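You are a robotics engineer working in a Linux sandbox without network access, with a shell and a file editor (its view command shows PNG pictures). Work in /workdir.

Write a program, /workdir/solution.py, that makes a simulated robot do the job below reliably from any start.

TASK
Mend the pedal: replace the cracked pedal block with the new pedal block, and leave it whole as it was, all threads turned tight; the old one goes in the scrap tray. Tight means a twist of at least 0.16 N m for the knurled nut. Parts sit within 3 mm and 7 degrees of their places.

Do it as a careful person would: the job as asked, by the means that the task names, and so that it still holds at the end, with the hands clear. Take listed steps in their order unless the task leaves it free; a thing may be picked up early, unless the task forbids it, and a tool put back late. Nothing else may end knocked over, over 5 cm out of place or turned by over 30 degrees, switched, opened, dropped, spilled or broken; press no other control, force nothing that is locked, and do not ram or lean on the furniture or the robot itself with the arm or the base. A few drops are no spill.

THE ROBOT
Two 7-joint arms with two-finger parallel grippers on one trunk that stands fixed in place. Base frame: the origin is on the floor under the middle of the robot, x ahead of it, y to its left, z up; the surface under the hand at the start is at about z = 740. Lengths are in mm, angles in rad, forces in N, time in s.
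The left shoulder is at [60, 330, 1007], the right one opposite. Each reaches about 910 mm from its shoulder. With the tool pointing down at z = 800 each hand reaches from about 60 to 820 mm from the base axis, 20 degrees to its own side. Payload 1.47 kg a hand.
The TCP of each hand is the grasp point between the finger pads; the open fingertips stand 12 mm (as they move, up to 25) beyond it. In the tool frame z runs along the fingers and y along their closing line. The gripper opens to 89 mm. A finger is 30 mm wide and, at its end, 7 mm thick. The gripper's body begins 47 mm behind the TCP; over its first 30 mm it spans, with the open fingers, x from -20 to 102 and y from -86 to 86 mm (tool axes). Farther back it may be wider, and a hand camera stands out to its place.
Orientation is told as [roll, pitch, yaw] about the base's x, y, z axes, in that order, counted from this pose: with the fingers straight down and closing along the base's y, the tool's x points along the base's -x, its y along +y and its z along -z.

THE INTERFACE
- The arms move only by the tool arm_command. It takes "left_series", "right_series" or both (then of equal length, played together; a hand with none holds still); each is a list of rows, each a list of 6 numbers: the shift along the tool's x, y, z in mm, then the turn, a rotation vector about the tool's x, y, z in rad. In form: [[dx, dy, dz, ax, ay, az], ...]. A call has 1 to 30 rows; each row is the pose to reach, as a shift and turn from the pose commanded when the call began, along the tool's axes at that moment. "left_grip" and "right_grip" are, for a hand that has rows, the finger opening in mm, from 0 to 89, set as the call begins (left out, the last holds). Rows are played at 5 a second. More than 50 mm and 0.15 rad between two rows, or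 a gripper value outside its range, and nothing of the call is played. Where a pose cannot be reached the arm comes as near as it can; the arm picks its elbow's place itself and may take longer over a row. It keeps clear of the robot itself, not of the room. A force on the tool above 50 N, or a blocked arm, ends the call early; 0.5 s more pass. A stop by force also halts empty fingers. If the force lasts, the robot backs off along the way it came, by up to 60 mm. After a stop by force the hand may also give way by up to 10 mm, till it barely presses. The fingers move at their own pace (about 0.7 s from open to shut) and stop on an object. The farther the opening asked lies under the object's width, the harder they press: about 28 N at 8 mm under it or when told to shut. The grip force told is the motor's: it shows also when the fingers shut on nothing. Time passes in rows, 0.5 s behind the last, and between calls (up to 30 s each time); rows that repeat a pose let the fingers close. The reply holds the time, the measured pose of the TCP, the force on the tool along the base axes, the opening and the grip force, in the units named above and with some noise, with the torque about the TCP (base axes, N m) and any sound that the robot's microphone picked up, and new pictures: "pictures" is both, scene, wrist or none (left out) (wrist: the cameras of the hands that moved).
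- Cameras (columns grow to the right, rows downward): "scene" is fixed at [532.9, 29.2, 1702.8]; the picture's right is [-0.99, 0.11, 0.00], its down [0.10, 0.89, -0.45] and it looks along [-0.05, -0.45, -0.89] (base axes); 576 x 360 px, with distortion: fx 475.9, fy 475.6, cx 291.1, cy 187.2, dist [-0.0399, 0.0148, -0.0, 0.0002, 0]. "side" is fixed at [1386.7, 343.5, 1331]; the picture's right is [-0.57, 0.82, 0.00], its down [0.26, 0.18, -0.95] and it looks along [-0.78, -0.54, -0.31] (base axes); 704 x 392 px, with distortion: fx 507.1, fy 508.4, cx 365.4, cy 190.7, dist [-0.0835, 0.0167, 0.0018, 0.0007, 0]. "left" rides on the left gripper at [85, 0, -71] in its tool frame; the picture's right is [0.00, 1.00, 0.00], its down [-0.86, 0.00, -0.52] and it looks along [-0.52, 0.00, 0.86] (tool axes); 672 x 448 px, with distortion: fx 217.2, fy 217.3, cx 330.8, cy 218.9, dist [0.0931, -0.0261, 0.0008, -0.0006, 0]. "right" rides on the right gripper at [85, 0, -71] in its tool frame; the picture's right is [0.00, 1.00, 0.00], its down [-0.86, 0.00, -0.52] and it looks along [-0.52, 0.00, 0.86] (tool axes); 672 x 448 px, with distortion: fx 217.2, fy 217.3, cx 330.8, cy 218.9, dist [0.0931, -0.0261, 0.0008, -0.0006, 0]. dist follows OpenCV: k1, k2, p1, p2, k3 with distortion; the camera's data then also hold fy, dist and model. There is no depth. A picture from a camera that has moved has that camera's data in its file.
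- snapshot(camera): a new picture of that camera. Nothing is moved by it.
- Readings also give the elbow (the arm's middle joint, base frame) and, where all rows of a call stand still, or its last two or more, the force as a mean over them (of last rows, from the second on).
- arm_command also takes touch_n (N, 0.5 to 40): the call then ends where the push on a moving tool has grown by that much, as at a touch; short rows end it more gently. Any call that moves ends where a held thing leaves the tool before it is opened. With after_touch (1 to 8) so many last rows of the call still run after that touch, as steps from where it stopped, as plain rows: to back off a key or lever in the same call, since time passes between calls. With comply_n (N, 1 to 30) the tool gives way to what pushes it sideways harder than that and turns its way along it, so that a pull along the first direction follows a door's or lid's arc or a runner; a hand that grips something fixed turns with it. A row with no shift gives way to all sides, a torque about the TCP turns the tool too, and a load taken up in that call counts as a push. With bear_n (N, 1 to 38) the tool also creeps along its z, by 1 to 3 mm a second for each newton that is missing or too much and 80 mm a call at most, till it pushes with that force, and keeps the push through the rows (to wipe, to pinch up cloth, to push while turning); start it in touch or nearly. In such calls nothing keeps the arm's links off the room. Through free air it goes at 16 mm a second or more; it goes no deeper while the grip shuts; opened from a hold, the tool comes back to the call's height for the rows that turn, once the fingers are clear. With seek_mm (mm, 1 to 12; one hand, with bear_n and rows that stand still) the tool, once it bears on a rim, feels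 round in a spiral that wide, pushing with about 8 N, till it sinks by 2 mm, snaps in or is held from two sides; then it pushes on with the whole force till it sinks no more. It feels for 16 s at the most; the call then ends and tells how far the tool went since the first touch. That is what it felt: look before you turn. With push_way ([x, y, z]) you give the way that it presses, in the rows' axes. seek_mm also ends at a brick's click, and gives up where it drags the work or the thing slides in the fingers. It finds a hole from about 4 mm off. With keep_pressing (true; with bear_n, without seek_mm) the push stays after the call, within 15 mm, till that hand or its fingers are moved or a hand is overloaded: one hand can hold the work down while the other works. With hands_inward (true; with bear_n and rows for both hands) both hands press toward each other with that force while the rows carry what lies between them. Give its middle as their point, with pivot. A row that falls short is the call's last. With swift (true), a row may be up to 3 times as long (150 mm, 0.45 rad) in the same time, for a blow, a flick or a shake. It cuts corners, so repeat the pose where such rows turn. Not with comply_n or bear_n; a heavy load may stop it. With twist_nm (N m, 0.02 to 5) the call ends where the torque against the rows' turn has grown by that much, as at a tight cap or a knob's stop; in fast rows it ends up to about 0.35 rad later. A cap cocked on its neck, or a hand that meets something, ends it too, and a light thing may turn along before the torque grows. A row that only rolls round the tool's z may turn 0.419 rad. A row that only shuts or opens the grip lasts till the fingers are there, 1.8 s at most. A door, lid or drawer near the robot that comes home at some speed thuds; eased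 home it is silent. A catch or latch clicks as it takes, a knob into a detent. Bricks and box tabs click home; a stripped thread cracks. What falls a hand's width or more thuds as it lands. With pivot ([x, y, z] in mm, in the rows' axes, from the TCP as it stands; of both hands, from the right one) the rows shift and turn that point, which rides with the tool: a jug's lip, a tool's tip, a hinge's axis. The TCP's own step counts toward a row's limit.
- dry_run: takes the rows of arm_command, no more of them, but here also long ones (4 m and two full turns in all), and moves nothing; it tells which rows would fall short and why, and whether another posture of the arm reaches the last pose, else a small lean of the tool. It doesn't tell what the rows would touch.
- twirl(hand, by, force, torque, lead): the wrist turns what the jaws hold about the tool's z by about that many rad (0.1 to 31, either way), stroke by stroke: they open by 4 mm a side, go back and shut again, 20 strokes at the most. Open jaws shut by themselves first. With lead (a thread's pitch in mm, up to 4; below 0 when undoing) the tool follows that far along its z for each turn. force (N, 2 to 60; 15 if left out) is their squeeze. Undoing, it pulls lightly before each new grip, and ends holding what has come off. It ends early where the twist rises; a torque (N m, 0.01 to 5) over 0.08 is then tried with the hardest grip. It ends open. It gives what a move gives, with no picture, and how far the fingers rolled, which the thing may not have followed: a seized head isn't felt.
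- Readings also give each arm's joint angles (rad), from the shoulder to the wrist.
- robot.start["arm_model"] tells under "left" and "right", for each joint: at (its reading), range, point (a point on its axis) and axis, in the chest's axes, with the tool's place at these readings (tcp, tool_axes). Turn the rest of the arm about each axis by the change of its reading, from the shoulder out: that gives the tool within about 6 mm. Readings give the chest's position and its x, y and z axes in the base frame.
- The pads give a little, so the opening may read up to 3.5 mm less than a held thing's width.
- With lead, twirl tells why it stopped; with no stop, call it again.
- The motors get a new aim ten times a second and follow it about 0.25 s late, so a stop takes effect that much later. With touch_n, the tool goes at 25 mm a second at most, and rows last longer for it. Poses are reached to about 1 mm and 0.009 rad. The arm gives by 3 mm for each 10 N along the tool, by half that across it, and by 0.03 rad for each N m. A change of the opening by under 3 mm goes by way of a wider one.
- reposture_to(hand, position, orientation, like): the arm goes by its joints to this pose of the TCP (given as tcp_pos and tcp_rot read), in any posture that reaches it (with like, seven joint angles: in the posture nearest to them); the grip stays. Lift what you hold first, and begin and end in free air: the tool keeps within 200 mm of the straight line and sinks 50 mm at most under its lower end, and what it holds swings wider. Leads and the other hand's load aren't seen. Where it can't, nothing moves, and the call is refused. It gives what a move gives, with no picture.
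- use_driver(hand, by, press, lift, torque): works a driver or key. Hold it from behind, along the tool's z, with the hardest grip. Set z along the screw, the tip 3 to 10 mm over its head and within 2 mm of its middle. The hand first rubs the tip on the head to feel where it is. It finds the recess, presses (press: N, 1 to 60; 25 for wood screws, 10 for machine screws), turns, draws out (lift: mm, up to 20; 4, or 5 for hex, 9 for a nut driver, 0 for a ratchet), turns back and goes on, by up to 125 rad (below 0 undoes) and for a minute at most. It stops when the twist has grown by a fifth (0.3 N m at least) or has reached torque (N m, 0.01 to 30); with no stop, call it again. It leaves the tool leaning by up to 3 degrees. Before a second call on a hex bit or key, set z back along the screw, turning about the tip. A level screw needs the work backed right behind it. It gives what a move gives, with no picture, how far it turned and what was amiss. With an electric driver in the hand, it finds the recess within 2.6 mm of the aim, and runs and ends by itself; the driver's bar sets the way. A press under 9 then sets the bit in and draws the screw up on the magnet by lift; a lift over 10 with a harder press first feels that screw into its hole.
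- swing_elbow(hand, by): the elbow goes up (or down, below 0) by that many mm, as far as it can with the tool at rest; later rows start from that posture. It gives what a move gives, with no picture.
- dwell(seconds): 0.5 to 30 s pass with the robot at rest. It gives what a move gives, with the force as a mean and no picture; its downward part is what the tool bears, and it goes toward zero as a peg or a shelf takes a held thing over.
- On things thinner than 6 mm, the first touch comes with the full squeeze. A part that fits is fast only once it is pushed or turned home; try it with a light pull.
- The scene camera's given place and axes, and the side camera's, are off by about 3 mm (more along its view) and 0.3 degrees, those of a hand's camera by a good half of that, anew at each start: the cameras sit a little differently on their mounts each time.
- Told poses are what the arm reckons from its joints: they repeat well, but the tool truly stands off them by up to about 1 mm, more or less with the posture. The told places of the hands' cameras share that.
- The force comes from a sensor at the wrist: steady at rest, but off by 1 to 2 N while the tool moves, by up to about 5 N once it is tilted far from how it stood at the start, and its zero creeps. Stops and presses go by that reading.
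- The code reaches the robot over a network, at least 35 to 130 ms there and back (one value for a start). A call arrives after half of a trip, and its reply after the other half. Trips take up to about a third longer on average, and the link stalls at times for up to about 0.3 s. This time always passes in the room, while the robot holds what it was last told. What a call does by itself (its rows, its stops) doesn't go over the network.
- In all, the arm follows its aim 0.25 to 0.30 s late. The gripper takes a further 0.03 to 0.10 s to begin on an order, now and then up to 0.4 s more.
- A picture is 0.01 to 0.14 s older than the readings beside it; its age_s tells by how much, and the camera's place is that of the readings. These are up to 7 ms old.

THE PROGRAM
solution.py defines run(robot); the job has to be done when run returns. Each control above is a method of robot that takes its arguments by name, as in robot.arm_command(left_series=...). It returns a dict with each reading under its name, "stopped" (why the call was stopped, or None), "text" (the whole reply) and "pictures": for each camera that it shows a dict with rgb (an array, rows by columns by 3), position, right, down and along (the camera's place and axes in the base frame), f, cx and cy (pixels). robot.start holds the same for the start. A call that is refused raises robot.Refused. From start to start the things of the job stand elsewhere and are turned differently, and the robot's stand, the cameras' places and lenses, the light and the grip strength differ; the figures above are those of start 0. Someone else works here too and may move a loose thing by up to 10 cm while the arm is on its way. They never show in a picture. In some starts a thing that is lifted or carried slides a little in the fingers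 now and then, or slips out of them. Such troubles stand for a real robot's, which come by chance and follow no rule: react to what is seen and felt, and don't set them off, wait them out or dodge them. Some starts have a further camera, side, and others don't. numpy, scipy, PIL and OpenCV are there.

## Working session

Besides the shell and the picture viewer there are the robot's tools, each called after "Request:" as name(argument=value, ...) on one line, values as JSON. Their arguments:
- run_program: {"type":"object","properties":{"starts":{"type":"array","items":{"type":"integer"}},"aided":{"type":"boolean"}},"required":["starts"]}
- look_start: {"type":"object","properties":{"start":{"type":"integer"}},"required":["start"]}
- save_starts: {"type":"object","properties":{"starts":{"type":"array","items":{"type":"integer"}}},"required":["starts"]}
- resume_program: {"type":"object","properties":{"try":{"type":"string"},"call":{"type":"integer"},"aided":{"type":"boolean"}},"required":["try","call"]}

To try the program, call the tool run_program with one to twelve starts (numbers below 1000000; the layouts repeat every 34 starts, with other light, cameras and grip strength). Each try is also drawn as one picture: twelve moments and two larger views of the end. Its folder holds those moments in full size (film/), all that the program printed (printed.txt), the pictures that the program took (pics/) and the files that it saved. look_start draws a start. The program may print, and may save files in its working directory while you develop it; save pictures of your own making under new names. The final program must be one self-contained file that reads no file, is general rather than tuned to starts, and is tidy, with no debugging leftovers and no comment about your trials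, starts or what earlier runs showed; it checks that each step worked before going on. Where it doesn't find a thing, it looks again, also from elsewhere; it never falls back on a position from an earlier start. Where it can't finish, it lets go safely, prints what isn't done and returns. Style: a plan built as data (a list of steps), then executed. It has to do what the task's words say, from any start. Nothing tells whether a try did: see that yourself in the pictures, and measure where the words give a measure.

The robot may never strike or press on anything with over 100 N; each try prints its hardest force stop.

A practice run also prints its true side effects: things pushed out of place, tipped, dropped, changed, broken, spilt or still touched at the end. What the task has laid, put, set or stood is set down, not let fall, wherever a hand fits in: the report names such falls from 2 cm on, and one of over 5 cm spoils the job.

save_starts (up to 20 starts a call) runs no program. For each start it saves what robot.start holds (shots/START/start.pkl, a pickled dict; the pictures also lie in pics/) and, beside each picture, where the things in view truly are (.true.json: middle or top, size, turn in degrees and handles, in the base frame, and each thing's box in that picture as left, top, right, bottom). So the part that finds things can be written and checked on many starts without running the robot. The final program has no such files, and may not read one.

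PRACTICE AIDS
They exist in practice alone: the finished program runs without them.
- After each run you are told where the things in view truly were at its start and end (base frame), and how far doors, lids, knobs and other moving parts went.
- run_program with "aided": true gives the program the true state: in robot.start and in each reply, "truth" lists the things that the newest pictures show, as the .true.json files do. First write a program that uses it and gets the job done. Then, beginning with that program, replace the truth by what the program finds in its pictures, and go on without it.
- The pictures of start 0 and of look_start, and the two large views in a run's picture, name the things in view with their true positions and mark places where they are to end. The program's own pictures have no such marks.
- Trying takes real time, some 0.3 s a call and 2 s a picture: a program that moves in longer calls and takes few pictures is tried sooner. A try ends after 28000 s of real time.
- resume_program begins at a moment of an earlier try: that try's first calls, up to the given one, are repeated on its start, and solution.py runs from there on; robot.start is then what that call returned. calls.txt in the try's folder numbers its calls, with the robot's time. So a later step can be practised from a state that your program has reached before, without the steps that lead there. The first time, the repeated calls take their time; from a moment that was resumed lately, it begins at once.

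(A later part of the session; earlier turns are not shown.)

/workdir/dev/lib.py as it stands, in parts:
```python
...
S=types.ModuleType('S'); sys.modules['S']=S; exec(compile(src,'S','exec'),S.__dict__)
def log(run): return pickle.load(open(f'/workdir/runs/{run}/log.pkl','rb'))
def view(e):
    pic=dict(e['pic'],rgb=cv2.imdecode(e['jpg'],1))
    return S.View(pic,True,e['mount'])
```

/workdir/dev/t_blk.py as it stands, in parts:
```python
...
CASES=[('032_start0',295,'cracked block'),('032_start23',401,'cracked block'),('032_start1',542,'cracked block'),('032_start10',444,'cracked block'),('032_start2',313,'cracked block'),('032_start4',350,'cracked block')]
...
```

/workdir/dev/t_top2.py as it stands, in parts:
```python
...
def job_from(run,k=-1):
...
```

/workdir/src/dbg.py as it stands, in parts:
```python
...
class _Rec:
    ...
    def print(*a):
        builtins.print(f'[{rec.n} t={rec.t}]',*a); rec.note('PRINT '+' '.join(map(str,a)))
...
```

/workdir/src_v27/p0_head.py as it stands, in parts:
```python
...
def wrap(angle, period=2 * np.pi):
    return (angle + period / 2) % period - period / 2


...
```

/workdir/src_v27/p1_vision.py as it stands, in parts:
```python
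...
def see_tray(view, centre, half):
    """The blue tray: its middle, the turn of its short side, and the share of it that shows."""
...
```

```bash
cd /workdir && cat src/p3_parts.py; cat build.sh
```

```text
# ---------------------------------------------------------------- the parts

@dataclass(frozen=True)
class Kind:
    """The shape of a part, whose own axes have their origin in the middle of its underside."""
    pieces: tuple       # the corners of its convex pieces
    half: tuple         # half its length and width
    height: float
    width: float        # where the fingers take it when it stands
    depth: float        # how far the fingertips then reach under its top
    turns: int          # how many turns about its axis are alike
    holes: tuple
    hole_radius: float
    see: object         # finds standing ones in a view
    sure: float         # the score from which such a find counts
    lies: tuple         # its axes in each way that it can come to rest
    rests: tuple        # tilts to set it down at, best first, each with how far off it still settles there
    holds: tuple        # ways to take it once fallen: point, closing line and width


def cylinder(radius, bottom, top):
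    return np.vstack([circle(height * UP, radius, 12) for height in (bottom, top)])


def cuboid(half_length, half_width, top):
    return np.array(list(product((-half_length, half_length), (-half_width, half_width), (0.0, top))))


STANDING = np.eye(3)
TIPPED = turned([0, 1, 0], 0.86)
LEANING = turned([0, 1, 0], 1.1)
ON_ITS_SIDE = turned([0, 1, 0], np.pi / 2)
ON_ITS_EDGE = turned([1, 0, 0], 2.11)
UPSIDE_DOWN = turned([0, 1, 0], np.pi)

NUT = Kind(
    pieces=(cylinder(7.5, 0, 6), cylinder(11.2, 6, 18)), half=(11, 11), height=18, width=22.0, depth=10, turns=12,
    holes=((0, 0, 18),), hole_radius=3.0, see=see_nuts, sure=0.4,
    lies=(STANDING, TIPPED, ON_ITS_SIDE, UPSIDE_DOWN), rests=((0, 0.35), (np.pi / 2, 0.4), (np.pi, 0.01)),
    holds=((9 * UP, UP, 18.0), *((z * UP, heading(k * np.pi / 6), 22.0) for z in (9, 12, 17.5) for k in range(6))))
PLATE = Kind(
    pieces=(cuboid(49, 14, 3), cylinder(8.6, 3, 15)), half=(49, 14), height=15, width=17.2, depth=10, turns=2,
    holes=((-ROD_OFFSET, 0, 3), (ROD_OFFSET, 0, 3)), hole_radius=3.8, see=see_plates, sure=0.52,
    lies=(STANDING, ON_ITS_EDGE, UPSIDE_DOWN), rests=((0, 1.2), (np.pi, 0.01)),
    holds=((14 * UP, (0, 1, 0), 17.2), *(((x, 0, 1.5), (0, 1, 0), 28.0) for x in (-35, 0, 35)),
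           *(((x, y, 1.5), UP, 3.0) for x in (-28, 28) for y in (-7, 7))))
BLOCK = Kind(
    pieces=(cuboid(12, 12, 72),), half=(12, 12), height=72, width=24.0, depth=30, turns=4,
    holes=((0, 0, 72),), hole_radius=3.4, see=see_blocks, sure=0.7,
    lies=(STANDING, LEANING, ON_ITS_SIDE), rests=((0, 0.01), (np.pi / 2, 0.01)),
    holds=((36 * UP, UP, 72.0), *((z * UP, line, 24.0) for z in (15, 36, 57) for line in ((1, 0, 0), (0, 1, 0)))))


@dataclass(eq=False)
class Part:
    """A part, its place and its pose; in the hand, the pose is in the tool's axes.

    The places are pedal, hand, tray, table (standing there), unseen (standing, but not where it was),
    fallen (in a known pose from which it can't be taken as usual) and lost.
    """
    name: str
    kind: Kind
    tint: object        # tells the pixels that may show it
    sure: float         # the match from which its outline counts as found
    place: str = "unseen"
    foot: np.ndarray = None
    axes: np.ndarray = None
    width: float = 0.0
    release: np.ndarray = None
    turned_in: float = 0.0

    def put(self, place, foot, axes):
        self.place, self.foot, self.axes = place, np.array(foot, float), axes

    def hold(self, foot, axes, width, release=None):
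        """Notes a hold; release is the tool's axes for setting down a part that was taken as it had fallen."""
        self.put("hand", foot, axes)
        self.width, self.release = width, release

    @property
    def setting_axes(self):
        return self.axes.T if self.release is None else self.release

    def alike_poses(self):
        """The part as it is and, for a block, which is the same at both ends, turned over."""
        return [self] + [replace(self, foot=self.top, axes=self.axes @ UPSIDE_DOWN)] * (self.kind is BLOCK)

    @property
    def top(self):
        return self.foot + self.kind.height * self.axes[:, 2]

    @property
    def middle(self):
        return (self.foot + self.top) / 2

    @property
    def points(self):
        return self.foot + np.vstack(self.kind.pieces) @ self.axes.T

    @property
    def turn(self):
        return np.arctan2(self.axes[1, 0], self.axes[0, 0])


def release_for(part, rotation, rests):
    """How to set down a part taken with these tool axes at the best of these tilts that the table lets the hand reach.

    Gives a cost and the tool's axes, which are None if there is no way.
    """
    direction = rotation @ part.axes[:, 2]
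    tilt = np.arccos(np.clip(direction[2], -1, 1))
    axis = np.cross(direction, UP)
    size = np.linalg.norm(axis) + 1e-9
    hand = hand_points(part.width + 14)
    fingers = hand[:, 2] > 0
    for rank, (rest, leeway) in enumerate(rests):
        axes = [axis / size] if size > 0.2 or abs(tilt - rest) < 0.3 else [rotation[:, 1], -rotation[:, 1]]
        for short, axis in product(np.arange(0, leeway, 0.04), axes):
            release = turned(axis, tilt - rest - short) @ rotation
            heights = hand @ release[2] - (part.points @ release[2]).min()
            drop, margin = -heights[fingers].min(), heights[~fingers].min()
            if drop < 4 and margin > 8 and release[2, 2] < -0.05 and abs(release[2, 1]) < 0.55:
                return 600 * rank + 100 * short + 100 * (1 + release[2, 2]) ** 2 + 300 / min(margin, 30), release
    return np.inf, None


# ---------------------------------------------------------------- finding a part that has fallen

def ramp(value, zero, span):
    return np.clip((value - zero) / span, -1, 1)


def brassy(light, red, yellow):
    glare = (light > 0.3) & (red < -0.15)
    golden = np.minimum(ramp(yellow - 1.5 * red, 0.17, 0.1), ramp(yellow, -0.15, 0.1))
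    return golden * np.clip(light + 2.2, 0, 1) * ~glare


def steely(light, red, yellow):
    return np.minimum.reduce([ramp(-red - yellow, 0.27, 0.12), ramp(red, -0.38, 0.08), ramp(light, -1.3, 0.3)])


def creamy(light, red, yellow):
    return np.minimum.reduce([ramp(-red - 0.5 * yellow, 0.15, 0.08), ramp(red, -0.36, 0.08), ramp(light, -1.0, 0.3),
                              ramp(-yellow, 0.06, 0.06)])


def tray_region(red, yellow):
    """The pixels within the outline of the largest blue patch."""
    blue = cv2.morphologyEx(np.uint8(red + yellow < -0.8), cv2.MORPH_OPEN, np.ones((3, 3)))
    patches, _ = cv2.findContours(blue, cv2.RETR_EXTERNAL, cv2.CHAIN_APPROX_SIMPLE)
    region = np.zeros_like(blue)
    if patches:
        cv2.fillConvexPoly(region, cv2.convexHull(max(patches, key=cv2.contourArea)), 1)
    return region > 0


def dingy(light, red, yellow):
    """The cracked block is as brown as wood, but greyer than the wood round it, and lined both ways."""
    brown = np.minimum(ramp(red, -0.14, 0.05), ramp(0.28 - np.abs(yellow + 0.05), 0, 0.1))
    red_around = (cv2.medianBlur(np.uint8(np.clip(300 * red * (brown > 0) + 150, 0, 255)), 81) - 150.0) / 300
    greyer = np.clip(red_around - cv2.GaussianBlur(red, (0, 0), 1.5), -0.05, 0.1)
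    crossed = np.log(np.sqrt(np.abs(cv2.cornerMinEigenVal(light, 5))) + 0.002)
    grooved = cv2.GaussianBlur(np.minimum(cv2.morphologyEx(light, cv2.MORPH_BLACKHAT, np.ones((5, 5))), 0.3), (0, 0), 2)
    on_wood = ramp(42 * greyer + 2 * np.clip(crossed - np.median(crossed), 0, 1.5) + 13 * grooved, 1.4, 1.5)
    return np.minimum(np.where(tray_region(red, yellow), 1, on_wood), brown)


class Silhouettes:
    """Views reduced to how much each pixel has a part's tint, from -1 to 1, with the known things blanked out."""

    def __init__(self, views, part, known):
        self.kind, self.masks = part.kind, []
        for view in views:
            mask = np.float32(part.tint(*np.moveaxis(view.layers, -1, 0)))
            for corners in map(view.project, known):
                if corners.min() > -100:
                    cv2.fillConvexPoly(mask, cv2.convexHull(np.int32(corners)), 0)
            self.masks.append((view, mask))

    def spots(self, centre, possible):
        """Where the tint stands out from its surroundings, at the height of the part lying or standing."""
        step, found = 3.0, []
        for height in {14, max(self.kind.height - 4, 14)}:
            points, score = grid(centre + height * UP, 300, step), 0.0
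            for view, mask in self.masks:
                plan = cv2.remap(mask, np.float32(view.project(points)), None, cv2.INTER_LINEAR)
                score += (ring_mean(plan, 0, 9, step) - 0.7 * ring_mean(plan, 15, 29, step)) / len(self.masks)
            score *= possible(points.reshape(-1, 3)).reshape(score.shape)
            found += [points[cell] for cell in peaks(score, 9, 10 if height == 14 else 3, 0.1)]
        return found

    def match(self, foot, axes):
        """How much more of the tint lies inside the part's outline than round it; a nut's bore counts too."""
        total = 0.0
        for view, mask in self.masks:
            outlines = [view.project(foot + piece @ axes.T) for piece in self.kind.pieces]
            corner = np.floor(np.vstack(outlines).min(0)) - 5
            size = np.int32(np.vstack(outlines).max(0) - corner) + 6
            if corner.min() < -90 or size.max() > 300:
                continue
            inside = np.zeros(size[::-1], np.uint8)
            for outline in outlines:
                cv2.fillConvexPoly(inside, cv2.convexHull(np.int32((outline - corner) * 16)), 255, cv2.LINE_AA, 4)
            rim = cv2.dilate(inside, np.ones((7, 7))) - inside
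            seen = cv2.warpAffine(mask, np.column_stack([np.eye(2), -corner]), tuple(size))
            total += np.average(seen, weights=inside) - np.average(seen, weights=rim)
            if self.kind is NUT:
                total += 0.4 * self.bore_contrast(view, foot, axes)
        return total / len(self.masks)

    @staticmethod
    def bore_contrast(view, foot, axes):
        """Above zero where a bore that should show does, below where it doesn't."""
        sight = (view.origin - foot) @ axes[:, 2] / np.linalg.norm(view.origin - foot)
        if abs(sight) < 0.3:
            return 0.0
        face, ring = foot + NUT.height * (sight > 0) * axes[:, 2], circle(np.zeros(3), 1, 8) @ axes.T
        core, rim = view.sample(face + np.array([1.5 * ring, 5.5 * ring]))[..., LIGHT]
        return np.clip(np.median(rim) - core.mean(), 0, 0.8) - 0.4 * abs(sight)

    def fit(self, spot, floor_under, lies=None):
        """The resting pose near a spot that matches best: (score, foot, axes). Poses off the floor must earn it."""
        corners = np.vstack(self.kind.pieces) - self.kind.height / 2 * UP
        size = np.linalg.norm(corners, axis=1).max()

        def judge(x, lie):
            axes = turned(UP, x[3] / size) @ turned([x[4], x[5], 0], 1 / size) @ lie
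            middle = at_height(x, floor_under(x) + abs(x[2]) - (corners @ axes[2]).min())
            rise = abs(x[2]) - (corners @ axes[2]).min() + (corners @ lie[2]).min()
            foot = middle - self.kind.height / 2 * axes[:, 2]
            return self.match(foot, axes) - 0.04 * np.sqrt(abs(rise) + np.hypot(x[4], x[5])), foot, axes

        def climb(x, lie):
            best = judge(x, lie)
            for step in (6, 3, 1.5, 0.7):
                for _ in range(8):
                    before = best
                    for move in step * np.vstack([np.eye(6), -np.eye(6)]):
                        trial = judge(x + move, lie)
                        if trial[0] > best[0]:
                            best, x = trial, x + move
                    if best is before:
                        break
            return best

        starts = [np.array([*(spot + along * size * heading(turn))[:2], 0, size * turn, 0, 0])
                  for turn in np.arange(12) * np.pi / 6 for along in (-0.55, 0, 0.55)]
        fits = [climb(x, lie) for lie in lies or self.kind.lies
                for x in sorted(starts, key=lambda x: -judge(x, lie)[0])[:3]]
        return max(fits, key=lambda found: found[0])
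#!/bin/bash
cd /workdir/src
if [ "$1" = final ]; then cat p?_*.py > ../solution.py; else cat p?_*.py dbg.py > ../solution.py; fi
python -m py_compile ../solution.py && wc -l ../solution.py
```

```bash
cd /workdir && cat dev/t_blk.py dev/t_251.py dev/t_noway.py dev/lib.py dev/resume_lib.py dev/resume257.py; ls runs/027_start251; cat runs/027_start251/printed.txt
```

```text
from t_top2 import *
from PIL import Image
CASES=[('032_start0',295,'cracked block'),('032_start23',401,'cracked block'),('032_start1',542,'cracked block'),('032_start10',444,'cracked block'),('032_start2',313,'cracked block'),('032_start4',350,'cracked block')]
def case(run,n,name):
    L=log(run); k=max(i for i,e in enumerate(L) if e['n']<=n); j,L=job_from(run,k)
    for e in L[4:k]:
        j.note_tray(view(e))
    part=j.parts[name]; vs=[view(e) for e in L[k-2:k+1]]
    T=[t for e in L[k-2:k+1] for t in e['truth'] if 'cracked' in t['name']][0]
    s,f,a=j.silhouettes(vs,part).fit(np.array(T['centre']),j.floor_under); part.put('fallen',f,a)
    return j,part,vs,T,s
if __name__=='__main__':
    rows=[]; out=[]
    for c in CASES:
        j,part,vs,T,s=case(*c); cst,w=j.best_way_to_take(part,part.kind.rests[1:]); out.append((j.tray,part.foot,part.axes))
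        print(c,round(s,2),part.middle.round(),round(np.degrees(np.arccos(part.axes[2,2]))),T['centre'],T['tilt'],'grips',len(list(j.grips_on(part))),'way',w is not None)
        ims=[]
        for v in vs[:2]:
            im=cv2.resize(v.picture['rgb'],None,fx=2,fy=2,interpolation=cv2.INTER_CUBIC); im=np.uint8(255*(im/255)**0.7)
            for mid,turn,half,top in j.obstacles(part):
                P=j.level(mid,0)+S.cuboid(*half,top-740)@S.turned(S.UP,turn).T
                cv2.polylines(im,[cv2.convexHull(np.int32(v.project(P[1::2])*2+.5))],True,(255,0,255),1)
            cv2.polylines(im,[cv2.convexHull(np.int32(v.project(part.points)*2+.5))],True,(0,255,0),1)
            cc=np.int32(v.project(part.middle)*2); im=cv2.copyMakeBorder(im,150,150,150,150,0); ims.append(im[cc[1]:cc[1]+300,cc[0]:cc[0]+300])
        rows.append(np.hstack(ims))
    Image.fromarray(np.vstack([np.hstack(rows[i:i+2]) for i in (0,2,4)])).save('/tmp/v.png')
from lib import *
exec(open('/workdir/dev/resume_lib.py').read(),S.__dict__)
import time
from PIL import Image
class R:
    start=pickle.load(open('/workdir/shots/13/start.pkl','rb')); Refused=Exception
j=S.Job(R()); run='027_start251'
S.restore(j,run,'right',(665,-28,740),np.radians(45),(539,-91,-160),{'first nut':('table',(606,57,740)),'second nut':('table',(533,46,740)),'end plate':('table',(594,128,740)),'new block':('lost',(593,-20,740)),'cracked block':('tray',(539,-103,744))})
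part=j.parts['new block']; last=part.foot
vs=[S.old_view(run,n,'right') for n in (201,204,210)]
for v in vs: v.correct(j.arm.mount_error); print(S.see_tray(v,j.centre,330))
far=j.silhouettes(vs,part)
s,f,a=far.fit(last,j.floor_under)
g=S.replace(part,foot=f,axes=a); print(s,f.round(),g.top.round(),g.middle.round(),a.round(2))
t=time.time(); G=sorted(j.grips_on(g),key=lambda x:x[0]); print(len(G),time.time()-t)
for c,pose,o,held in G[:10]: print(round(c),pose[0].round(),pose[1][:,2].round(2),pose[1][:,1].round(2),o,S.release_for(held,pose[1],S.BLOCK.rests)[0])
pickle.dump((f,a),open('/tmp/fa251.pkl','wb'))
ims=[]
for v in vs:
    im=cv2.resize(v.picture['rgb'],None,fx=3,fy=3,interpolation=cv2.INTER_CUBIC)
    for mid,turn,half,top in j.obstacles(part):
        P=j.level(mid,0)+S.cuboid(*half,top-740)@S.turned(S.UP,turn).T
        cv2.polylines(im,[cv2.convexHull(np.int32(v.project(P[1::2])*3+1))],True,(255,0,255),1)
    cv2.polylines(im,[cv2.convexHull(np.int32(v.project(g.points)*3+1))],True,(0,255,0),1)
    c=np.int32(v.project(g.middle)*3); im=cv2.copyMakeBorder(im,220,220,220,220,0); ims.append(im[c[1]:c[1]+440,c[0]:c[0]+440])
Image.fromarray(np.hstack(ims)).save('/tmp/v.png')
from lib import *
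exec(open('/workdir/dev/resume_lib.py').read(),S.__dict__)
import time
from PIL import Image
class R:
    start=pickle.load(open('/workdir/shots/13/start.pkl','rb')); Refused=Exception
def make(which=0):
    j=S.Job(R()); run='027_start251'
    if which==0:
        S.restore(j,'024_start230','left',(594,42,740),np.radians(45),(396,-4,-130),{'first nut':('table',(487,142,740)),'second nut':('table',(687,202,740)),'end plate':('table',(620,190,740)),'new block':('pedal',None),'cracked block':('tray',(411,-17,744))})
        return j
    S.restore(j,run,'right',(665,-28,740),np.radians(45),(537,-93,-160),{'first nut':('table',(606,57,740)),'second nut':('table',(533,46,740)),'end plate':('table',(594,128,740)),'new block':('pedal',None),'cracked block':('tray',(539,-103,744))})
    return j
def dense(p):
    P=p.points; n=len(P); I=np.array([(a,b) for a in range(n) for b in range(a)])
    return np.vstack([P[I[:,0]]*s+P[I[:,1]]*(1-s) for s in (0,.25,.5,.75,1)])
def samples(j,name,count,seed=0):
    rng=np.random.default_rng(seed); part=j.parts[name]; out=[]
    while len(out)<count:
        lie=part.kind.lies[rng.choice({'first nut':[0,1,1,2,2,3],'end plate':[0,1,1,2],'new block':[2]}[name])]
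        a=S.turned(S.UP,rng.uniform(0,6.3))@lie; mid=j.centre+rng.uniform(20,130)*S.heading(rng.uniform(0,6.3))
        g=S.replace(part,foot=np.zeros(3),axes=a); g.foot=S.at_height(mid-g.middle,j.floor_under(mid)-g.points[:,2].min()+0.1)
        P=dense(g); boxes=j.floors()+[(j.centre,j.angle,(17,27),790),(j.centre,j.angle,(3,3),873)]+j.things(part)[2:]+[(m,t,(1.5,h[1]-7),z) for m,t,h,z in j.obstacles()[-4:]]
        if min(S.prism_gap(P,*b).min() for b in boxes)<0 or j.table.leaflet_gap(P).min()<0: continue
        out.append(g)
    return out
def has_way(j,part,g):
    keep=part.place; part.put('fallen',g.foot,g.axes)
    ok=any(S.release_for(held,pose[1],part.kind.rests)[1] is not None for _,pose,_,held in j.grips_on(part))
    part.place=keep; return ok
if __name__=='__main__':
    for name in sys.argv[2:]:
        j=make(); t=time.time(); part=j.parts[name]; bad=[]; G=samples(j,name,int(sys.argv[1]))
        for g in G:
            if not has_way(j,part,g): bad.append(g)
        Rj=S.turned(S.UP,j.angle)
        print(name,len(bad),'of',len(G),round(time.time()-t),'s; leaflet side',(j.table.to_leaflet@Rj).round(1),'tray',((j.tray[0]-j.centre)@Rj).round())
        print('  ',[(*((g.middle-j.centre)@Rj).round().astype(int).tolist(),round(np.degrees(np.arccos(g.axes[2,2].clip(-1,1))))) for g in bad])
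        pickle.dump([(g.foot,g.axes) for g in bad],open(f'/tmp/bad_{name[-3:]}.pkl','wb'))
import pickle,cv2,numpy as np,sys
sys.path.insert(0,'/workdir')
import importlib.util
import glob
src=''.join(open(f).read() for f in sorted(glob.glob('/workdir/src/p?_*.py')))
import types
S=types.ModuleType('S'); sys.modules['S']=S; exec(compile(src,'S','exec'),S.__dict__)
def log(run): return pickle.load(open(f'/workdir/runs/{run}/log.pkl','rb'))
def view(e):
    pic=dict(e['pic'],rgb=cv2.imdecode(e['jpg'],1))
    return S.View(pic,True,e['mount'])


# ======== development only: rebuild the job's state from an earlier try ========
import json, os
from PIL import Image
def old_view(run,n,side):
    d=json.load(open(f'/workdir/runs/{run}/pics/{n:03d}_{side}.json')); d['rgb']=np.array(Image.open(f'/workdir/runs/{run}/pics/{n:03d}_{side}.png').convert('RGB'))
    return View(d,True)
def restore(job,run,side,centre,angle,tray,parts):
    ns=sorted(int(f[:3]) for f in os.listdir(f'/workdir/runs/{run}/pics') if f.endswith(side+'.png'))[1:5]
    job.arm=job.arms[side=='right']; job.views=[old_view(run,n,side) for n in ns]; job.centre=np.array(centre,float); job.angle=angle
    s=[]
    for v in job.views[1:]:
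        b=see_pedal(v,job.level(job.centre,NUT_TOP),60)
        if b is not None: s.append((v,b[np.argsort(b@heading(angle))]))
    m,job.angle,job.arm.mount_error,_=fit_pedal(s,job.centre,angle,TABLE+NUT_TOP); job.centre=at_height(m,TABLE)
    for v in job.views: v.correct(job.arm.mount_error)
    job.table=TableMap(job.views,job.centre); job.tray=(at_height(tray,TABLE),np.radians(tray[2])); job.guesses=1
    for n,(place,foot) in parts.items():
        job.parts[n].put(place,job.seat(n) if foot is None else foot,turned(UP,job.angle))
def resumed_job(robot,layout):
    st=dict(robot.start); ref=pickle.load(open(f'/workdir/shots/{layout}/start.pkl','rb'))
    for k in ('arm_model','chest position','chest axes'): st.setdefault(k,ref[k])
    robot.start.update(st)
    return Job(robot)
def run(robot):
    job=resumed_job(robot,19)
    restore(job,'027_start257','left',(629,7,740),np.radians(45),(447,-37,-110),{'first nut':('table',(725,187,740)),'second nut':('table',(714,126,740)),'end plate':('lost',(629,7,740)),'new block':('table',(615,155,740)),'cracked block':('pedal',None)})
    job.look_round(job.centre,NUT_TOP+48)
    job.look_round(job.centre,220)
calls.txt
film
film.png
pics
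printed.txt
solution.py
put on the new block: the new block has left the fingers
put on the new block: the hand has no way to the new block
put on the new block: the hand has no way to the new block
put on the new block: the hand has no way to the new block
put on the new block: the hand has no way to the new block
put on the new block: the hand has no way to the new block
Not done: put on the new block; put on the end plate; screw on the second nut; screw on the first nut; tighten the first nut; tighten the second nut; check the pedal; lift the hand clear
```

```bash
cd /workdir && cat dev/drop3.py dev/build3.sh src/dbg.py; cat runs/032_start23/printed.txt | head -40
```

```text
# ======== development only: deliberate drops over the pedal, to try the recovery ========
_travel=Job.travel; _bring3=Job.bring_over_seat
DROPPED=set()
def where(job,part):
    job.arm.look(); key={'end plate':'end plate','cracked block':'cracked','new block':'pedal block'}.get(part.name,'knurled')
    T=[t for t in job.robot.pics[-1]['truth'] if key in t['name'] and not (part.name=='new block' and 'cracked' in t['name'])]
    others=[p.middle for p in job.parts.values() if p is not part and p.kind is part.kind and p.place in('table','pedal','tray')]+[job.level(job.centre+ROD_OFFSET*heading(job.angle),86)]*(part.kind is BLOCK)
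    T=[t for t in T if all(np.linalg.norm(t['centre']-o)>8 for o in others)]
    y=np.cross(UP,heading(job.angle)); y*=-np.sign(y@job.table.to_leaflet)
    return [(np.round((t['centre']-job.centre)@np.column_stack([heading(job.angle),y,UP])).astype(int).tolist(),t['tilt']) for t in T]
def drop(job,tag):
    part,arm=job.load,job.arm
    if not part or (part.name,tag) in DROPPED or apart(arm.position,job.seat(part.name))>6: return
    DROPPED.add((part.name,tag))
    rng=np.random.default_rng(int(job.centre[0]*100)+len(part.name)+ord(part.name[0])+len(tag))
    low=(arm.position+part.points@arm.rotation.T)[:,2].min()
    gentle=rng.random()<(0.7 if part.kind is PLATE else 0.35)
    off=heading(job.angle)*rng.normal(0,12 if gentle else 3)+np.cross(UP,heading(job.angle))*rng.normal(0,3)
    if part.kind is NUT and gentle: off=(job.centre-arm.position)*[1,1,0]*rng.uniform(0.2,0.45)
    p=arm.position+off+(job.centre[2]+STUD_TOP+(rng.uniform(6,12) if gentle else rng.uniform(15,40))-low)*UP
    rot=turned(UP,rng.normal(0,0.15))@turned(heading(rng.uniform(0,6.3)),rng.uniform(0.0,0.1))@arm.aim_rotation
    arm.move(at_height(arm.aim,p[2]+4),arm.aim_rotation); arm.move(p,rot); arm.grip(part.kind.width+5)
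    arm.move(p+30*UP,rot); arm.grip(0)
    print('DROP',part.name,tag,'gentle'*gentle,where(job,part))
    job.check_load()
def _dropping_travel(job,point,rotation,grip=None,height=0.0):
    if job.load and job.load.release is None and (job.load.name,'off') not in DROPPED and job.load.name!='new block': drop(job,'off')
    _travel(job,point,rotation,grip,height)
def _dropping_bring(job,part,yaw):
    _bring3(job,part,yaw); drop(job,'on')
Job.travel=_dropping_travel; Job.bring_over_seat=_dropping_bring
_fop=Job.fit_on_pedal
def _fit_on_pedal(job,part):
    s,f,a=_fop(job,part); m=f+part.kind.height/2*a[:,2]
    y=np.cross(UP,heading(job.angle)); y*=-np.sign(y@job.table.to_leaflet)
    print('TOP %.2f'%s,np.round((m-job.centre)@np.column_stack([heading(job.angle),y,UP])).astype(int).tolist(),round(np.degrees(np.arccos(a[2,2].clip(-1,1)))))
    return s,f,a
Job.fit_on_pedal=_fit_on_pedal
_dc=Job.drag_clear
def _drag(job,part):
    w=job.best_way_to_drag(part); a=where(job,part); _dc(job,part); print('DRAG',np.linalg.norm(w[2]).round(),w[1][2,2].round(2),a,where(job,part))
Job.drag_clear=_drag
GONE=set()
_attempt=attempt
def attempt(job,step):
    if step.arguments and step.arguments[0] in GONE: return True
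    if 'screw on' in step.what or 'tighten' in step.what or 'check the' in step.what: return True
    ok=_attempt(job,step)
    if not ok and step.arguments:
        GONE.add(step.arguments[0]); _attempt(job,LET_GO); print('GONE',step.what); return True
    return ok
ATTEMPTS=5
cd /workdir; cat src/p?_*.py dev/drop3.py src/dbg.py | sed "s/^CHECK_TIGHT=True/CHECK_TIGHT=False/; s/builtins.print(f'\[{rec.n} t={rec.t}\]',\*a);/builtins.print(rec.n,*[str(x).split(': ')[-1][:70] for x in a]);/" > solution.py; python -m py_compile solution.py


# ======== development only ========
import pickle, sys, traceback
class _Rec:
    def __init__(s, robot):
        s.r=robot; s.start=robot.start; s.Refused=robot.Refused; s.f=open('trace.txt','w'); s.pics=[]; s.job=None; s.n=0; s.t=0; s.last=robot.start
    def who(s):
        fr=sys._getframe(3); o=[]
        while fr and fr.f_code.co_name not in ('attempt','run'):
            o.append(fr.f_code.co_name); fr=fr.f_back
        return '.'.join(x for x in o[::-1] if x not in ('command','move','go'))
    def note(s,x): s.f.write(x+'\n'); s.f.flush()
    def __getattr__(s,name):
        def call(**kw):
            s.n+=1; who=s.who()
            try: r=getattr(s.r,name)(**kw)
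            except s.Refused as e:
                s.note(f'{s.n} REFUSED {who} {name} {kw} {e}'); raise
            h=kw.get('hand') or ('left' if 'left_series' in kw else 'right' if 'right_series' in kw else s.job.arm.side)
            if name=='snapshot':
                a=s.job.arm; T=[t for t in r.get('truth') or [] if 'centre' in t and any(k in t['name'] for k in ('block','knurled nut','end plate','tray'))]
                pic=r['pictures'][kw['camera']]
                s.pics.append(dict(n=s.n,tag=who,pic={k:v for k,v in pic.items() if k!='rgb'},jpg=cv2.imencode('.png',pic['rgb'])[1],p=a.position,R=a.rotation,w=a.width,truth=T,mount=a.mount_error,
                    centre=s.job.centre,angle=s.job.angle,parts={k:(p.place,p.foot,p.axes) for k,p in s.job.parts.items()}))
                ld=s.job.load; x=''
                if ld and T:
                    c=a.position+a.rotation@(ld.middle)
                    t=min(T,key=lambda t:np.linalg.norm(t['centre']-c))
                    x=f" held {t['name']} off(tool)={np.round((t['centre']-c)@a.rotation,1)} tilt={t['tilt']}"
                elif T and 'look_round' in who:
                    t=min(T,key=lambda t:apart(t['centre'],a.position)); x=f" under {t['name']} {t['centre']} tilt={t['tilt']}"
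                s.note(f"{s.n} PIC{len(s.pics)-1} {who}{x}")
            elif name!='dry_run':
                s.t=r['t']; rows=kw.get(h+'_series')
                o={k:v for k,v in kw.items() if 'series' not in k and k!='hand'}
                s.note(f"{s.n} t={r['t']} {who} {o} rows={len(rows) if rows else 0} p={r[h+'_tcp_pos']} r={r[h+'_tcp_rot']} F={r[h+'_force']} w={r[h+'_gripper_width']} gf={r[h+'_finger_force']} q7={r[h+'_joint angles'][6]}"
                       +(f" STOP {r['stopped']}" if r['stopped'] else '')+(' SHORT '+r['text'][:200] if 'reach' in r['text'] else '')+''.join(f' {k}={r[k]}' for k in ('fingers rolled','sound','sounds') if k in r)
                       +(' TEXT '+r['text'][:400] if 'seek_mm' in kw else ''))
            return r
        return call
CHECK_TIGHT=True
def check_tight(rec):
    j=rec.job; a=j.arm
    for name in ('first nut','second nut'):
        nut=j.parts[name]
        if nut.place!='pedal' or nut.turned_in<20 or j.parts['new block'].place!='pedal': return
        def yaw():
            a.look(); T=[t for t in rec.pics[-1]['truth'] if 'nut' in t['name'] and apart(t['centre'],j.seat(name))<5]
            return T and T[0]['yaw']
        j.reach_round_nut(nut,0.3); y0=yaw(); a.grip(0); a.grip(0); t0=a.reading[a.side+'_wrist_torque'][2]; w=a.twist
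        a.roll(-0.45,0.016,twist_nm=0.165); st=a.stopped; t1=a.reading[a.side+'_wrist_torque'][2]; w-=a.twist
        a.grip(32); print('TIGHT',name,y0,yaw(),'rolled %.2f'%w,t0,t1,bool(st))
    j.rise()
_ff=Job.find_fallen
def _find_fallen(job,part):
    _ff(job,part)
    T=[t for e in job.robot.pics[-3:] for t in e['truth']]
    t=min(T,key=lambda t:np.linalg.norm(t['centre']-part.middle),default=None)
    print('FOUND',part.name,part.place,'tilt %.0f'%np.degrees(np.arccos(part.axes[2,2].clip(-1,1))),t and (t['name'][:7],t['tilt'],np.round(part.middle-t['centre']).astype(int).tolist()))
Job.find_fallen=_find_fallen
_bo=Job.bring_over_seat
def _bring(job,part,yaw):
    _bo(job,part,yaw); keep=job.arm.reading
    if 'truth' in job.robot.start: job.arm.look()
Job.bring_over_seat=_bring
_run=run
def run(robot):
    rec=_Rec(robot); init=Job.__init__
    def hook(self,r): init(self,r); rec.job=self
    Job.__init__=hook
    global print
    import builtins
    def print(*a):
        builtins.print(f'[{rec.n} t={rec.t}]',*a); rec.note('PRINT '+' '.join(map(str,a)))
    try:
        _run(rec)
        if CHECK_TIGHT: check_tight(rec)
    except Exception: builtins.print(traceback.format_exc()[-260:]); rec.note(traceback.format_exc())
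    finally: pickle.dump(rec.pics,open('log.pkl','wb'))
48 DROP first nut off  [([129, 81, 10], 180)]
48 the first nut has left the fingers
54 the fingers missed the first nut
64 TOP 0.23 [38, 2, 133] 90
91 FOUND first nut fallen tilt 180 ('knurled', 180, [0, 0, 0])
135 FOUND first nut fallen tilt 90 ('knurled', 90, [0, 0, -1])
182 FOUND first nut table tilt 0 ('knurled', 0, [-1, -1, -1])
213 DROP second nut off gentle [([-22, 0, 136], 10)]
213 the second nut has left the fingers
222 TOP 1.79 [-21, 0, 134] 0
222 FOUND second nut fallen tilt 0 ('knurled', 10, [0, 1, -2])
263 FOUND second nut table tilt 0 ('knurled', 0, [0, 1, -1])
276 DROP end plate off gentle [([-119, -87, 10], 121)]
276 the end plate has left the fingers
286 TOP 0.64 [11, 1, 130] 0
312 FOUND end plate fallen tilt 121 ('pedal e', 121, [1, 1, 1])
356 FOUND end plate table tilt 0 ('pedal e', 0, [0, 1, -1])
369 DROP cracked block off gentle [([29, 79, 17], 90)]
369 the cracked block has left the fingers
374 the fingers missed the cracked block
401 FOUND cracked block fallen tilt 90 ('cracked', 90, [0, -1, -1])
402 the hand has no way to the cracked block
430 FOUND cracked block fallen tilt 90 ('cracked', 90, [-1, 0, -1])
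431 the hand has no way to the cracked block
459 FOUND cracked block fallen tilt 90 ('cracked', 90, [0, 0, -1])
460 the hand has no way to the cracked block
462 GONE put the cracked block in the scrap tray
.py", line 1846, in _dropping_bring
    _bring(job,part,yaw); drop(job,'on')
    ~~~~~~^^^^^^^^^^^^^^
  File "solution.py", line 1932, in _bring
    _bo(job,part,yaw); keep=job.arm.reading
    ~~~^^^^^^^^^^^^^^
RecursionError: maximum recursion depth exceeded
```

```bash
cd /workdir && cat dev/t_top2.py | head -30; sed -n '/^def see_tray/,/^class\|^def [a-z_]*(.*):$/p' src/p1_vision.py | head -50; cat > dev/t_tray2.py <<'E'
from t_blk import *
for run,n,_ in CASES:
    L=log(run); k=max(i for i,e in enumerate(L) if e['n']<=n); j,L=job_from(run,k)
    print(run)
    for e in L[0:k+1]:
        T=[t for t in e['truth'] if 'tray' in t['name']]
        m,t,s=S.see_tray(view(e),j.centre,330)
        if T and (s>0.4): print('  ',e['n'],e['tag'][-30:],(m-T[0]['centre'])[:2].round(1),round(np.degrees(S.wrap(t-np.radians(T[0]['yaw']),np.pi/2)),1),round(s,2))
E
cd dev && python t_tray2.py 2>&1 | head -120
```

```text
from lib import *
import time
def job_from(run,k=-1):
    L=log(run); lay=int(run.split('start')[1])%34
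    class R:
        start=pickle.load(open(f'/workdir/shots/{lay}/start.pkl','rb')); Refused=Exception
    j=S.Job(R()); e=L[k]; j.centre,j.angle=e['centre'],e['angle']; j.arm=min(j.arms,key=lambda a:S.apart(a.shoulder,j.centre))
    j.views=[view(dict(x,mount=e['mount'])) for x in L[:4]]; j.table=S.TableMap(j.views,j.centre)
    for v in j.views[::-1]: j.note_tray(v)
    for n,(pl,f,a) in e['parts'].items():
        if f is not None: j.parts[n].put(pl,f,a)
    return j,L
def top_fit(j,L,part,k):
    vs=[view(e) for e in L[k:][:3]]; j.look_round=lambda *a:vs
    return j.fit_on_pedal(part)
if __name__=='__main__':
    for run in ('031_start3','031_start9','031_start1','031_start23','031_start0','031_start2','031_start10','031_start5'):
        j,L=job_from(run); part=[p for p in j.parts.values() if p.place=='lost'][0]; t=time.time()
        s,f,a=top_fit(j,L,part,-3); part.put('fallen',f,a); t1=time.time()-t
        c,w=j.best_way_to_take(part,part.kind.rests)
        print(run,round(s,2),round(t1),'s',round(c) if w else None,w and (((w[0][0]-j.centre)@S.turned(S.UP,j.angle)).round(),w[0][1][:,2].round(2),(w[0][1][:,1]@S.turned(S.UP,j.angle)).round(2),w[1],w[2].release[:,2].round(2)))
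    exec(open('/workdir/dev/resume_lib.py').read(),S.__dict__)
    for run in ('029_start257','030_start257'):
        class R:
            start=pickle.load(open('/workdir/shots/19/start.pkl','rb')); Refused=Exception
        j=S.Job(R()); S.restore(j,'027_start257','left',(629,7,740),np.radians(45),(447,-37,-110),{'first nut':('table',(725,187,740)),'second nut':('table',(714,126,740)),'end plate':('lost',(629,7,740)),'new block':('table',(615,155,740)),'cracked block':('pedal',None)})
        part=j.parts['end plate']; s,f,a=top_fit(j,log(run),part,3); part.put('fallen',f,a); c,w=j.best_way_to_take(part,part.kind.rests)
        print(run,round(s,2),part.middle.round(),np.degrees(np.arccos(a[2,2])).round(),w and (w[0][0].round(),w[0][1][:,2].round(2),w[1],w[2].width,w[2].release[:,2].round(2)))
def see_tray(view, centre, half):
    """The blue tray: its middle, the turn of its short side, and the share of it that shows."""
    step = 3.0
    points = grid(at_height(centre, centre[2] + 0.6 * TRAY_RIM), half + 90, step)
    colours = view.sample(points)
    cell, angle, share = best_rectangle(blueness(colours) - is_wood(colours), TRAY_HALF, step)
    return at_height(points[cell], centre[2]), angle, share


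class TableMap:
032_start0
   4 find_pedal.look_from_above [-2.2  3.3] -0.3 0.9
   7 measure_pedal [-8.2  3.3] 1.2 0.92
   10 measure_pedal [-2.2  6.3] -6.0 0.61
   13 measure_pedal [-8.2 -8.7] 0.3 0.87
   50 _pedal.fit_on_pedal.look_round [-2.2  3.3] 0.1 0.9
   53 _pedal.fit_on_pedal.look_round [-11.2   3.3] 1.8 0.59
   56 _pedal.fit_on_pedal.look_round [-2.2 -5.7] 0.3 0.78
   135 _pedal.fit_on_pedal.look_round [-2.2  3.3] 0.0 0.9
   138 _pedal.fit_on_pedal.look_round [-8.2  3.3] 1.7 0.66
   141 _pedal.fit_on_pedal.look_round [-2.2 -5.7] 0.2 0.79
   145 d_fallen.find_below.look_round [-5.2  6.3] -0.5 0.63
   148 d_fallen.find_below.look_round [-5.2  3.3] 0.1 0.79
   151 d_fallen.find_below.look_round [-2.2 -8.7] -0.3 0.82
   154 elow.confirm_fallen.look_round [-5.2  6.3] 0.1 0.92
   157 elow.confirm_fallen.look_round [-8.2  0.3] -2.3 0.47
   167 _pedal.fit_on_pedal.look_round [-5.2  6.3] 0.2 0.89
   170 _pedal.fit_on_pedal.look_round [-8.2  3.3] 1.8 0.66
   173 _pedal.fit_on_pedal.look_round [-2.2 -8.7] -0.1 0.79
   177 d_fallen.find_below.look_round [-5.2  6.3] 0.1 0.86
   180 d_fallen.find_below.look_round [-8.2  0.3] -2.6 0.57
   183 d_fallen.find_below.look_round [ -5.2 -11.7] 3.1 0.59
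   186 elow.confirm_fallen.look_round [-5.2  6.3] -0.0 0.92
   189 elow.confirm_fallen.look_round [-8.2  0.3] -2.0 0.48
   199 _pedal.fit_on_pedal.look_round [-2.2  3.3] 0.1 0.86
   202 _pedal.fit_on_pedal.look_round [-8.2  0.3] 1.7 0.65
   205 _pedal.fit_on_pedal.look_round [-2.2 -8.7] 0.1 0.79
   209 d_fallen.find_below.look_round [-5.2  6.3] 0.3 0.87
   212 d_fallen.find_below.look_round [-8.2  0.3] -2.4 0.57
   215 d_fallen.find_below.look_round [ -5.2 -11.7] 3.5 0.59
   218 elow.confirm_fallen.look_round [-5.2  6.3] -0.0 0.91
   221 elow.confirm_fallen.look_round [-8.2  0.3] -1.8 0.47
   241 de._dropping_travel.drop.where [-2.2  3.3] 0.3 0.9
   266 ay._dropping_travel.drop.where [-0.2  3.3] 2.4 0.85
   275 d_fallen.find_below.look_round [-3.2  6.3] 0.8 0.62
   278 d_fallen.find_below.look_round [-3.2  0.3] 0.7 0.83
   281 d_fallen.find_below.look_round [-0.2 -5.7] 0.3 0.83
   284 elow.confirm_fallen.look_round [-0.2  3.3] 1.3 0.54
   289 elow.confirm_fallen.look_round [-6.2  0.3] 2.0 0.76
   295 elow.confirm_fallen.look_round [-6.2 -2.7] 2.5 0.95
032_start23
   4 find_pedal.look_from_above [-3.5  5.5] -0.4 0.49
   7 measure_pedal [-0.5  5.5] 0.0 0.93
   10 measure_pedal [-9.5  5.5] -0.4 0.41
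   13 measure_pedal [-3.5 -0.5] 0.2 0.63
   48 de._dropping_travel.drop.where [-3.5 -0.5] 0.6 0.78
   58 _pedal.fit_on_pedal.look_round [-0.5  5.5] -0.1 0.93
   61 _pedal.fit_on_pedal.look_round [-9.5  8.5] 0.7 0.45
   64 _pedal.fit_on_pedal.look_round [-3.5 -0.5] 0.0 0.83
   68 d_fallen.find_below.look_round [-0.5  2.5] -0.2 0.81
   71 d_fallen.find_below.look_round [-9.5  5.5] -1.0 0.65
   74 d_fallen.find_below.look_round [-3.5 -0.5] 0.2 0.86
   79 elow.confirm_fallen.look_round [20.5  5.5] -2.4 0.47
   85 elow.confirm_fallen.look_round [-9.5 -6.5] 1.4 0.58
   91 elow.confirm_fallen.look_round [-12.5 -12.5] -2.5 0.74
   103 _off_nut.put_by.set_aside.look [-3.5 -6.5] -0.3 0.99
   115 d_fallen.find_below.look_round [-6.5 -6.5] -0.7 0.95
   118 d_fallen.find_below.look_round [-3.5 -6.5] 0.2 0.94
   129 elow.confirm_fallen.look_round [-15.5 -15.5] -3.4 0.44
   135 elow.confirm_fallen.look_round [-18.5 -18.5] 1.9 0.91
   149 _off_nut.put_by.set_aside.look [2.5 5.5] 0.2 0.99
   159 d_fallen.find_below.look_round [-0.5  5.5] 0.8 0.88
   162 d_fallen.find_below.look_round [-3.5  8.5] 3.8 0.63
   170 elow.confirm_fallen.look_round [-6.5 17.5] 3.0 0.82
   213 de._dropping_travel.drop.where [-3.5 -0.5] -0.5 0.69
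   216 _pedal.fit_on_pedal.look_round [-0.5  5.5] -0.1 0.94
   219 _pedal.fit_on_pedal.look_round [-6.5  8.5] 1.2 0.42
   222 _pedal.fit_on_pedal.look_round [-3.5 -0.5] 0.1 0.8
   232 _off_nut.put_by.set_aside.look [-3.5  8.5] 2.2 0.82
   240 d_fallen.find_below.look_round [-0.5  8.5] -0.3 0.77
   243 d_fallen.find_below.look_round [-3.5  8.5] 2.5 0.89
   257 elow.confirm_fallen.look_round [-6.5 17.5] 41.5 0.86
   276 de._dropping_travel.drop.where [-6.5  5.5] -0.6 0.59
   280 _pedal.fit_on_pedal.look_round [-0.5  2.5] 0.0 0.94
   283 _pedal.fit_on_pedal.look_round [-6.5  5.5] -0.3 0.64
   286 _pedal.fit_on_pedal.look_round [-3.5 -0.5] 0.1 0.8
   289 d_fallen.find_below.look_round [-0.5  2.5] 0.2 0.98
   292 d_fallen.find_below.look_round [-6.5  5.5] -0.4 0.68
   295 d_fallen.find_below.look_round [-3.5 -0.5] -0.1 0.58
   300 elow.confirm_fallen.look_round [-0.5 17.5] 4.5 0.97
   323 ff_plate.put_by.set_aside.look [-3.5 -6.5] -0.4 0.63
   336 d_fallen.find_below.look_round [-3.5 -6.5] 0.4 0.92
   339 d_fallen.find_below.look_round [-3.5 -6.5] -0.1 0.96
   350 elow.confirm_fallen.look_round [-15.5 -15.5] -4.2 0.52
   356 elow.confirm_fallen.look_round [-18.5 -18.5] 1.1 0.75
   378 d_fallen.find_below.look_round [2.5 5.5] 0.3 0.78
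   381 d_fallen.find_below.look_round [-3.5  5.5] 0.4 0.52
   389 elow.confirm_fallen.look_round [2.5 2.5] 0.2 0.75
   395 elow.confirm_fallen.look_round [-3.5  2.5] -3.9 0.57
   401 elow.confirm_fallen.look_round [-0.5 -3.5] 1.0 0.76
032_start1
   7 measure_pedal [-0.1  6.1] 0.2 0.83
   10 measure_pedal [-6.1  9.1] 1.4 0.64
   13 measure_pedal [-3.1  3.1] 0.0 0.46
   51 _pedal.fit_on_pedal.look_round [-0.1  6.1] 0.2 0.86
   54 _pedal.fit_on_pedal.look_round [-6.1  9.1] -4.3 0.54
   57 _pedal.fit_on_pedal.look_round [-3.1 -2.9] -1.0 0.6
   61 d_fallen.find_below.look_round [-0.1  6.1] -0.3 0.57
   64 d_fallen.find_below.look_round [-3.1  3.1] -3.4 0.53
   67 d_fallen.find_below.look_round [-3.1  0.1] 0.6 0.6
   78 elow.confirm_fallen.look_round [ 8.9 33.1] 8.3 0.62
   84 elow.confirm_fallen.look_round [  5.9 -14.9] 6.3 0.44
   94 _off_nut.put_by.set_aside.look [-9.1 -2.9] -0.8 0.97
   103 d_fallen.find_below.look_round [-3.1  3.1] 0.4 0.5
   106 d_fallen.find_below.look_round [-3.1  3.1] 0.6 0.6
   109 d_fallen.find_below.look_round [-6.1  0.1] -0.6 0.86
   114 elow.confirm_fallen.look_round [ 2.9 27.1] -2.4 0.52
   120 elow.confirm_fallen.look_round [ 8.9 18.1] 0.7 0.55
   126 elow.confirm_fallen.look_round [ -0.1 -14.9] -9.9 0.65
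   139 _off_nut.put_by.set_aside.look [-3.1 -5.9] -1.3 0.48
   149 d_fallen.find_below.look_round [-3.1  3.1] 0.7 0.53
   152 d_fallen.find_below.look_round [-3.1  3.1] -0.3 0.62
   155 d_fallen.find_below.look_round [-3.1 -2.9] 0.2 0.82
   160 elow.confirm_fallen.look_round [ 2.9 27.1] -2.6 0.62
   166 elow.confirm_fallen.look_round [-18.1   9.1] -5.2 0.81
   172 elow.confirm_fallen.look_round [  2.9 -14.9] -14.8 0.59
   211 _pedal.fit_on_pedal.look_round [2.9 9.1] 0.3 0.84
   214 _pedal.fit_on_pedal.look_round [-3.1  9.1] -3.2 0.51
   217 _pedal.fit_on_pedal.look_round [-3.1  0.1] -1.1 0.58
   227 _off_nut.put_by.set_aside.look [-0.1  9.1] 0.8 0.95
```

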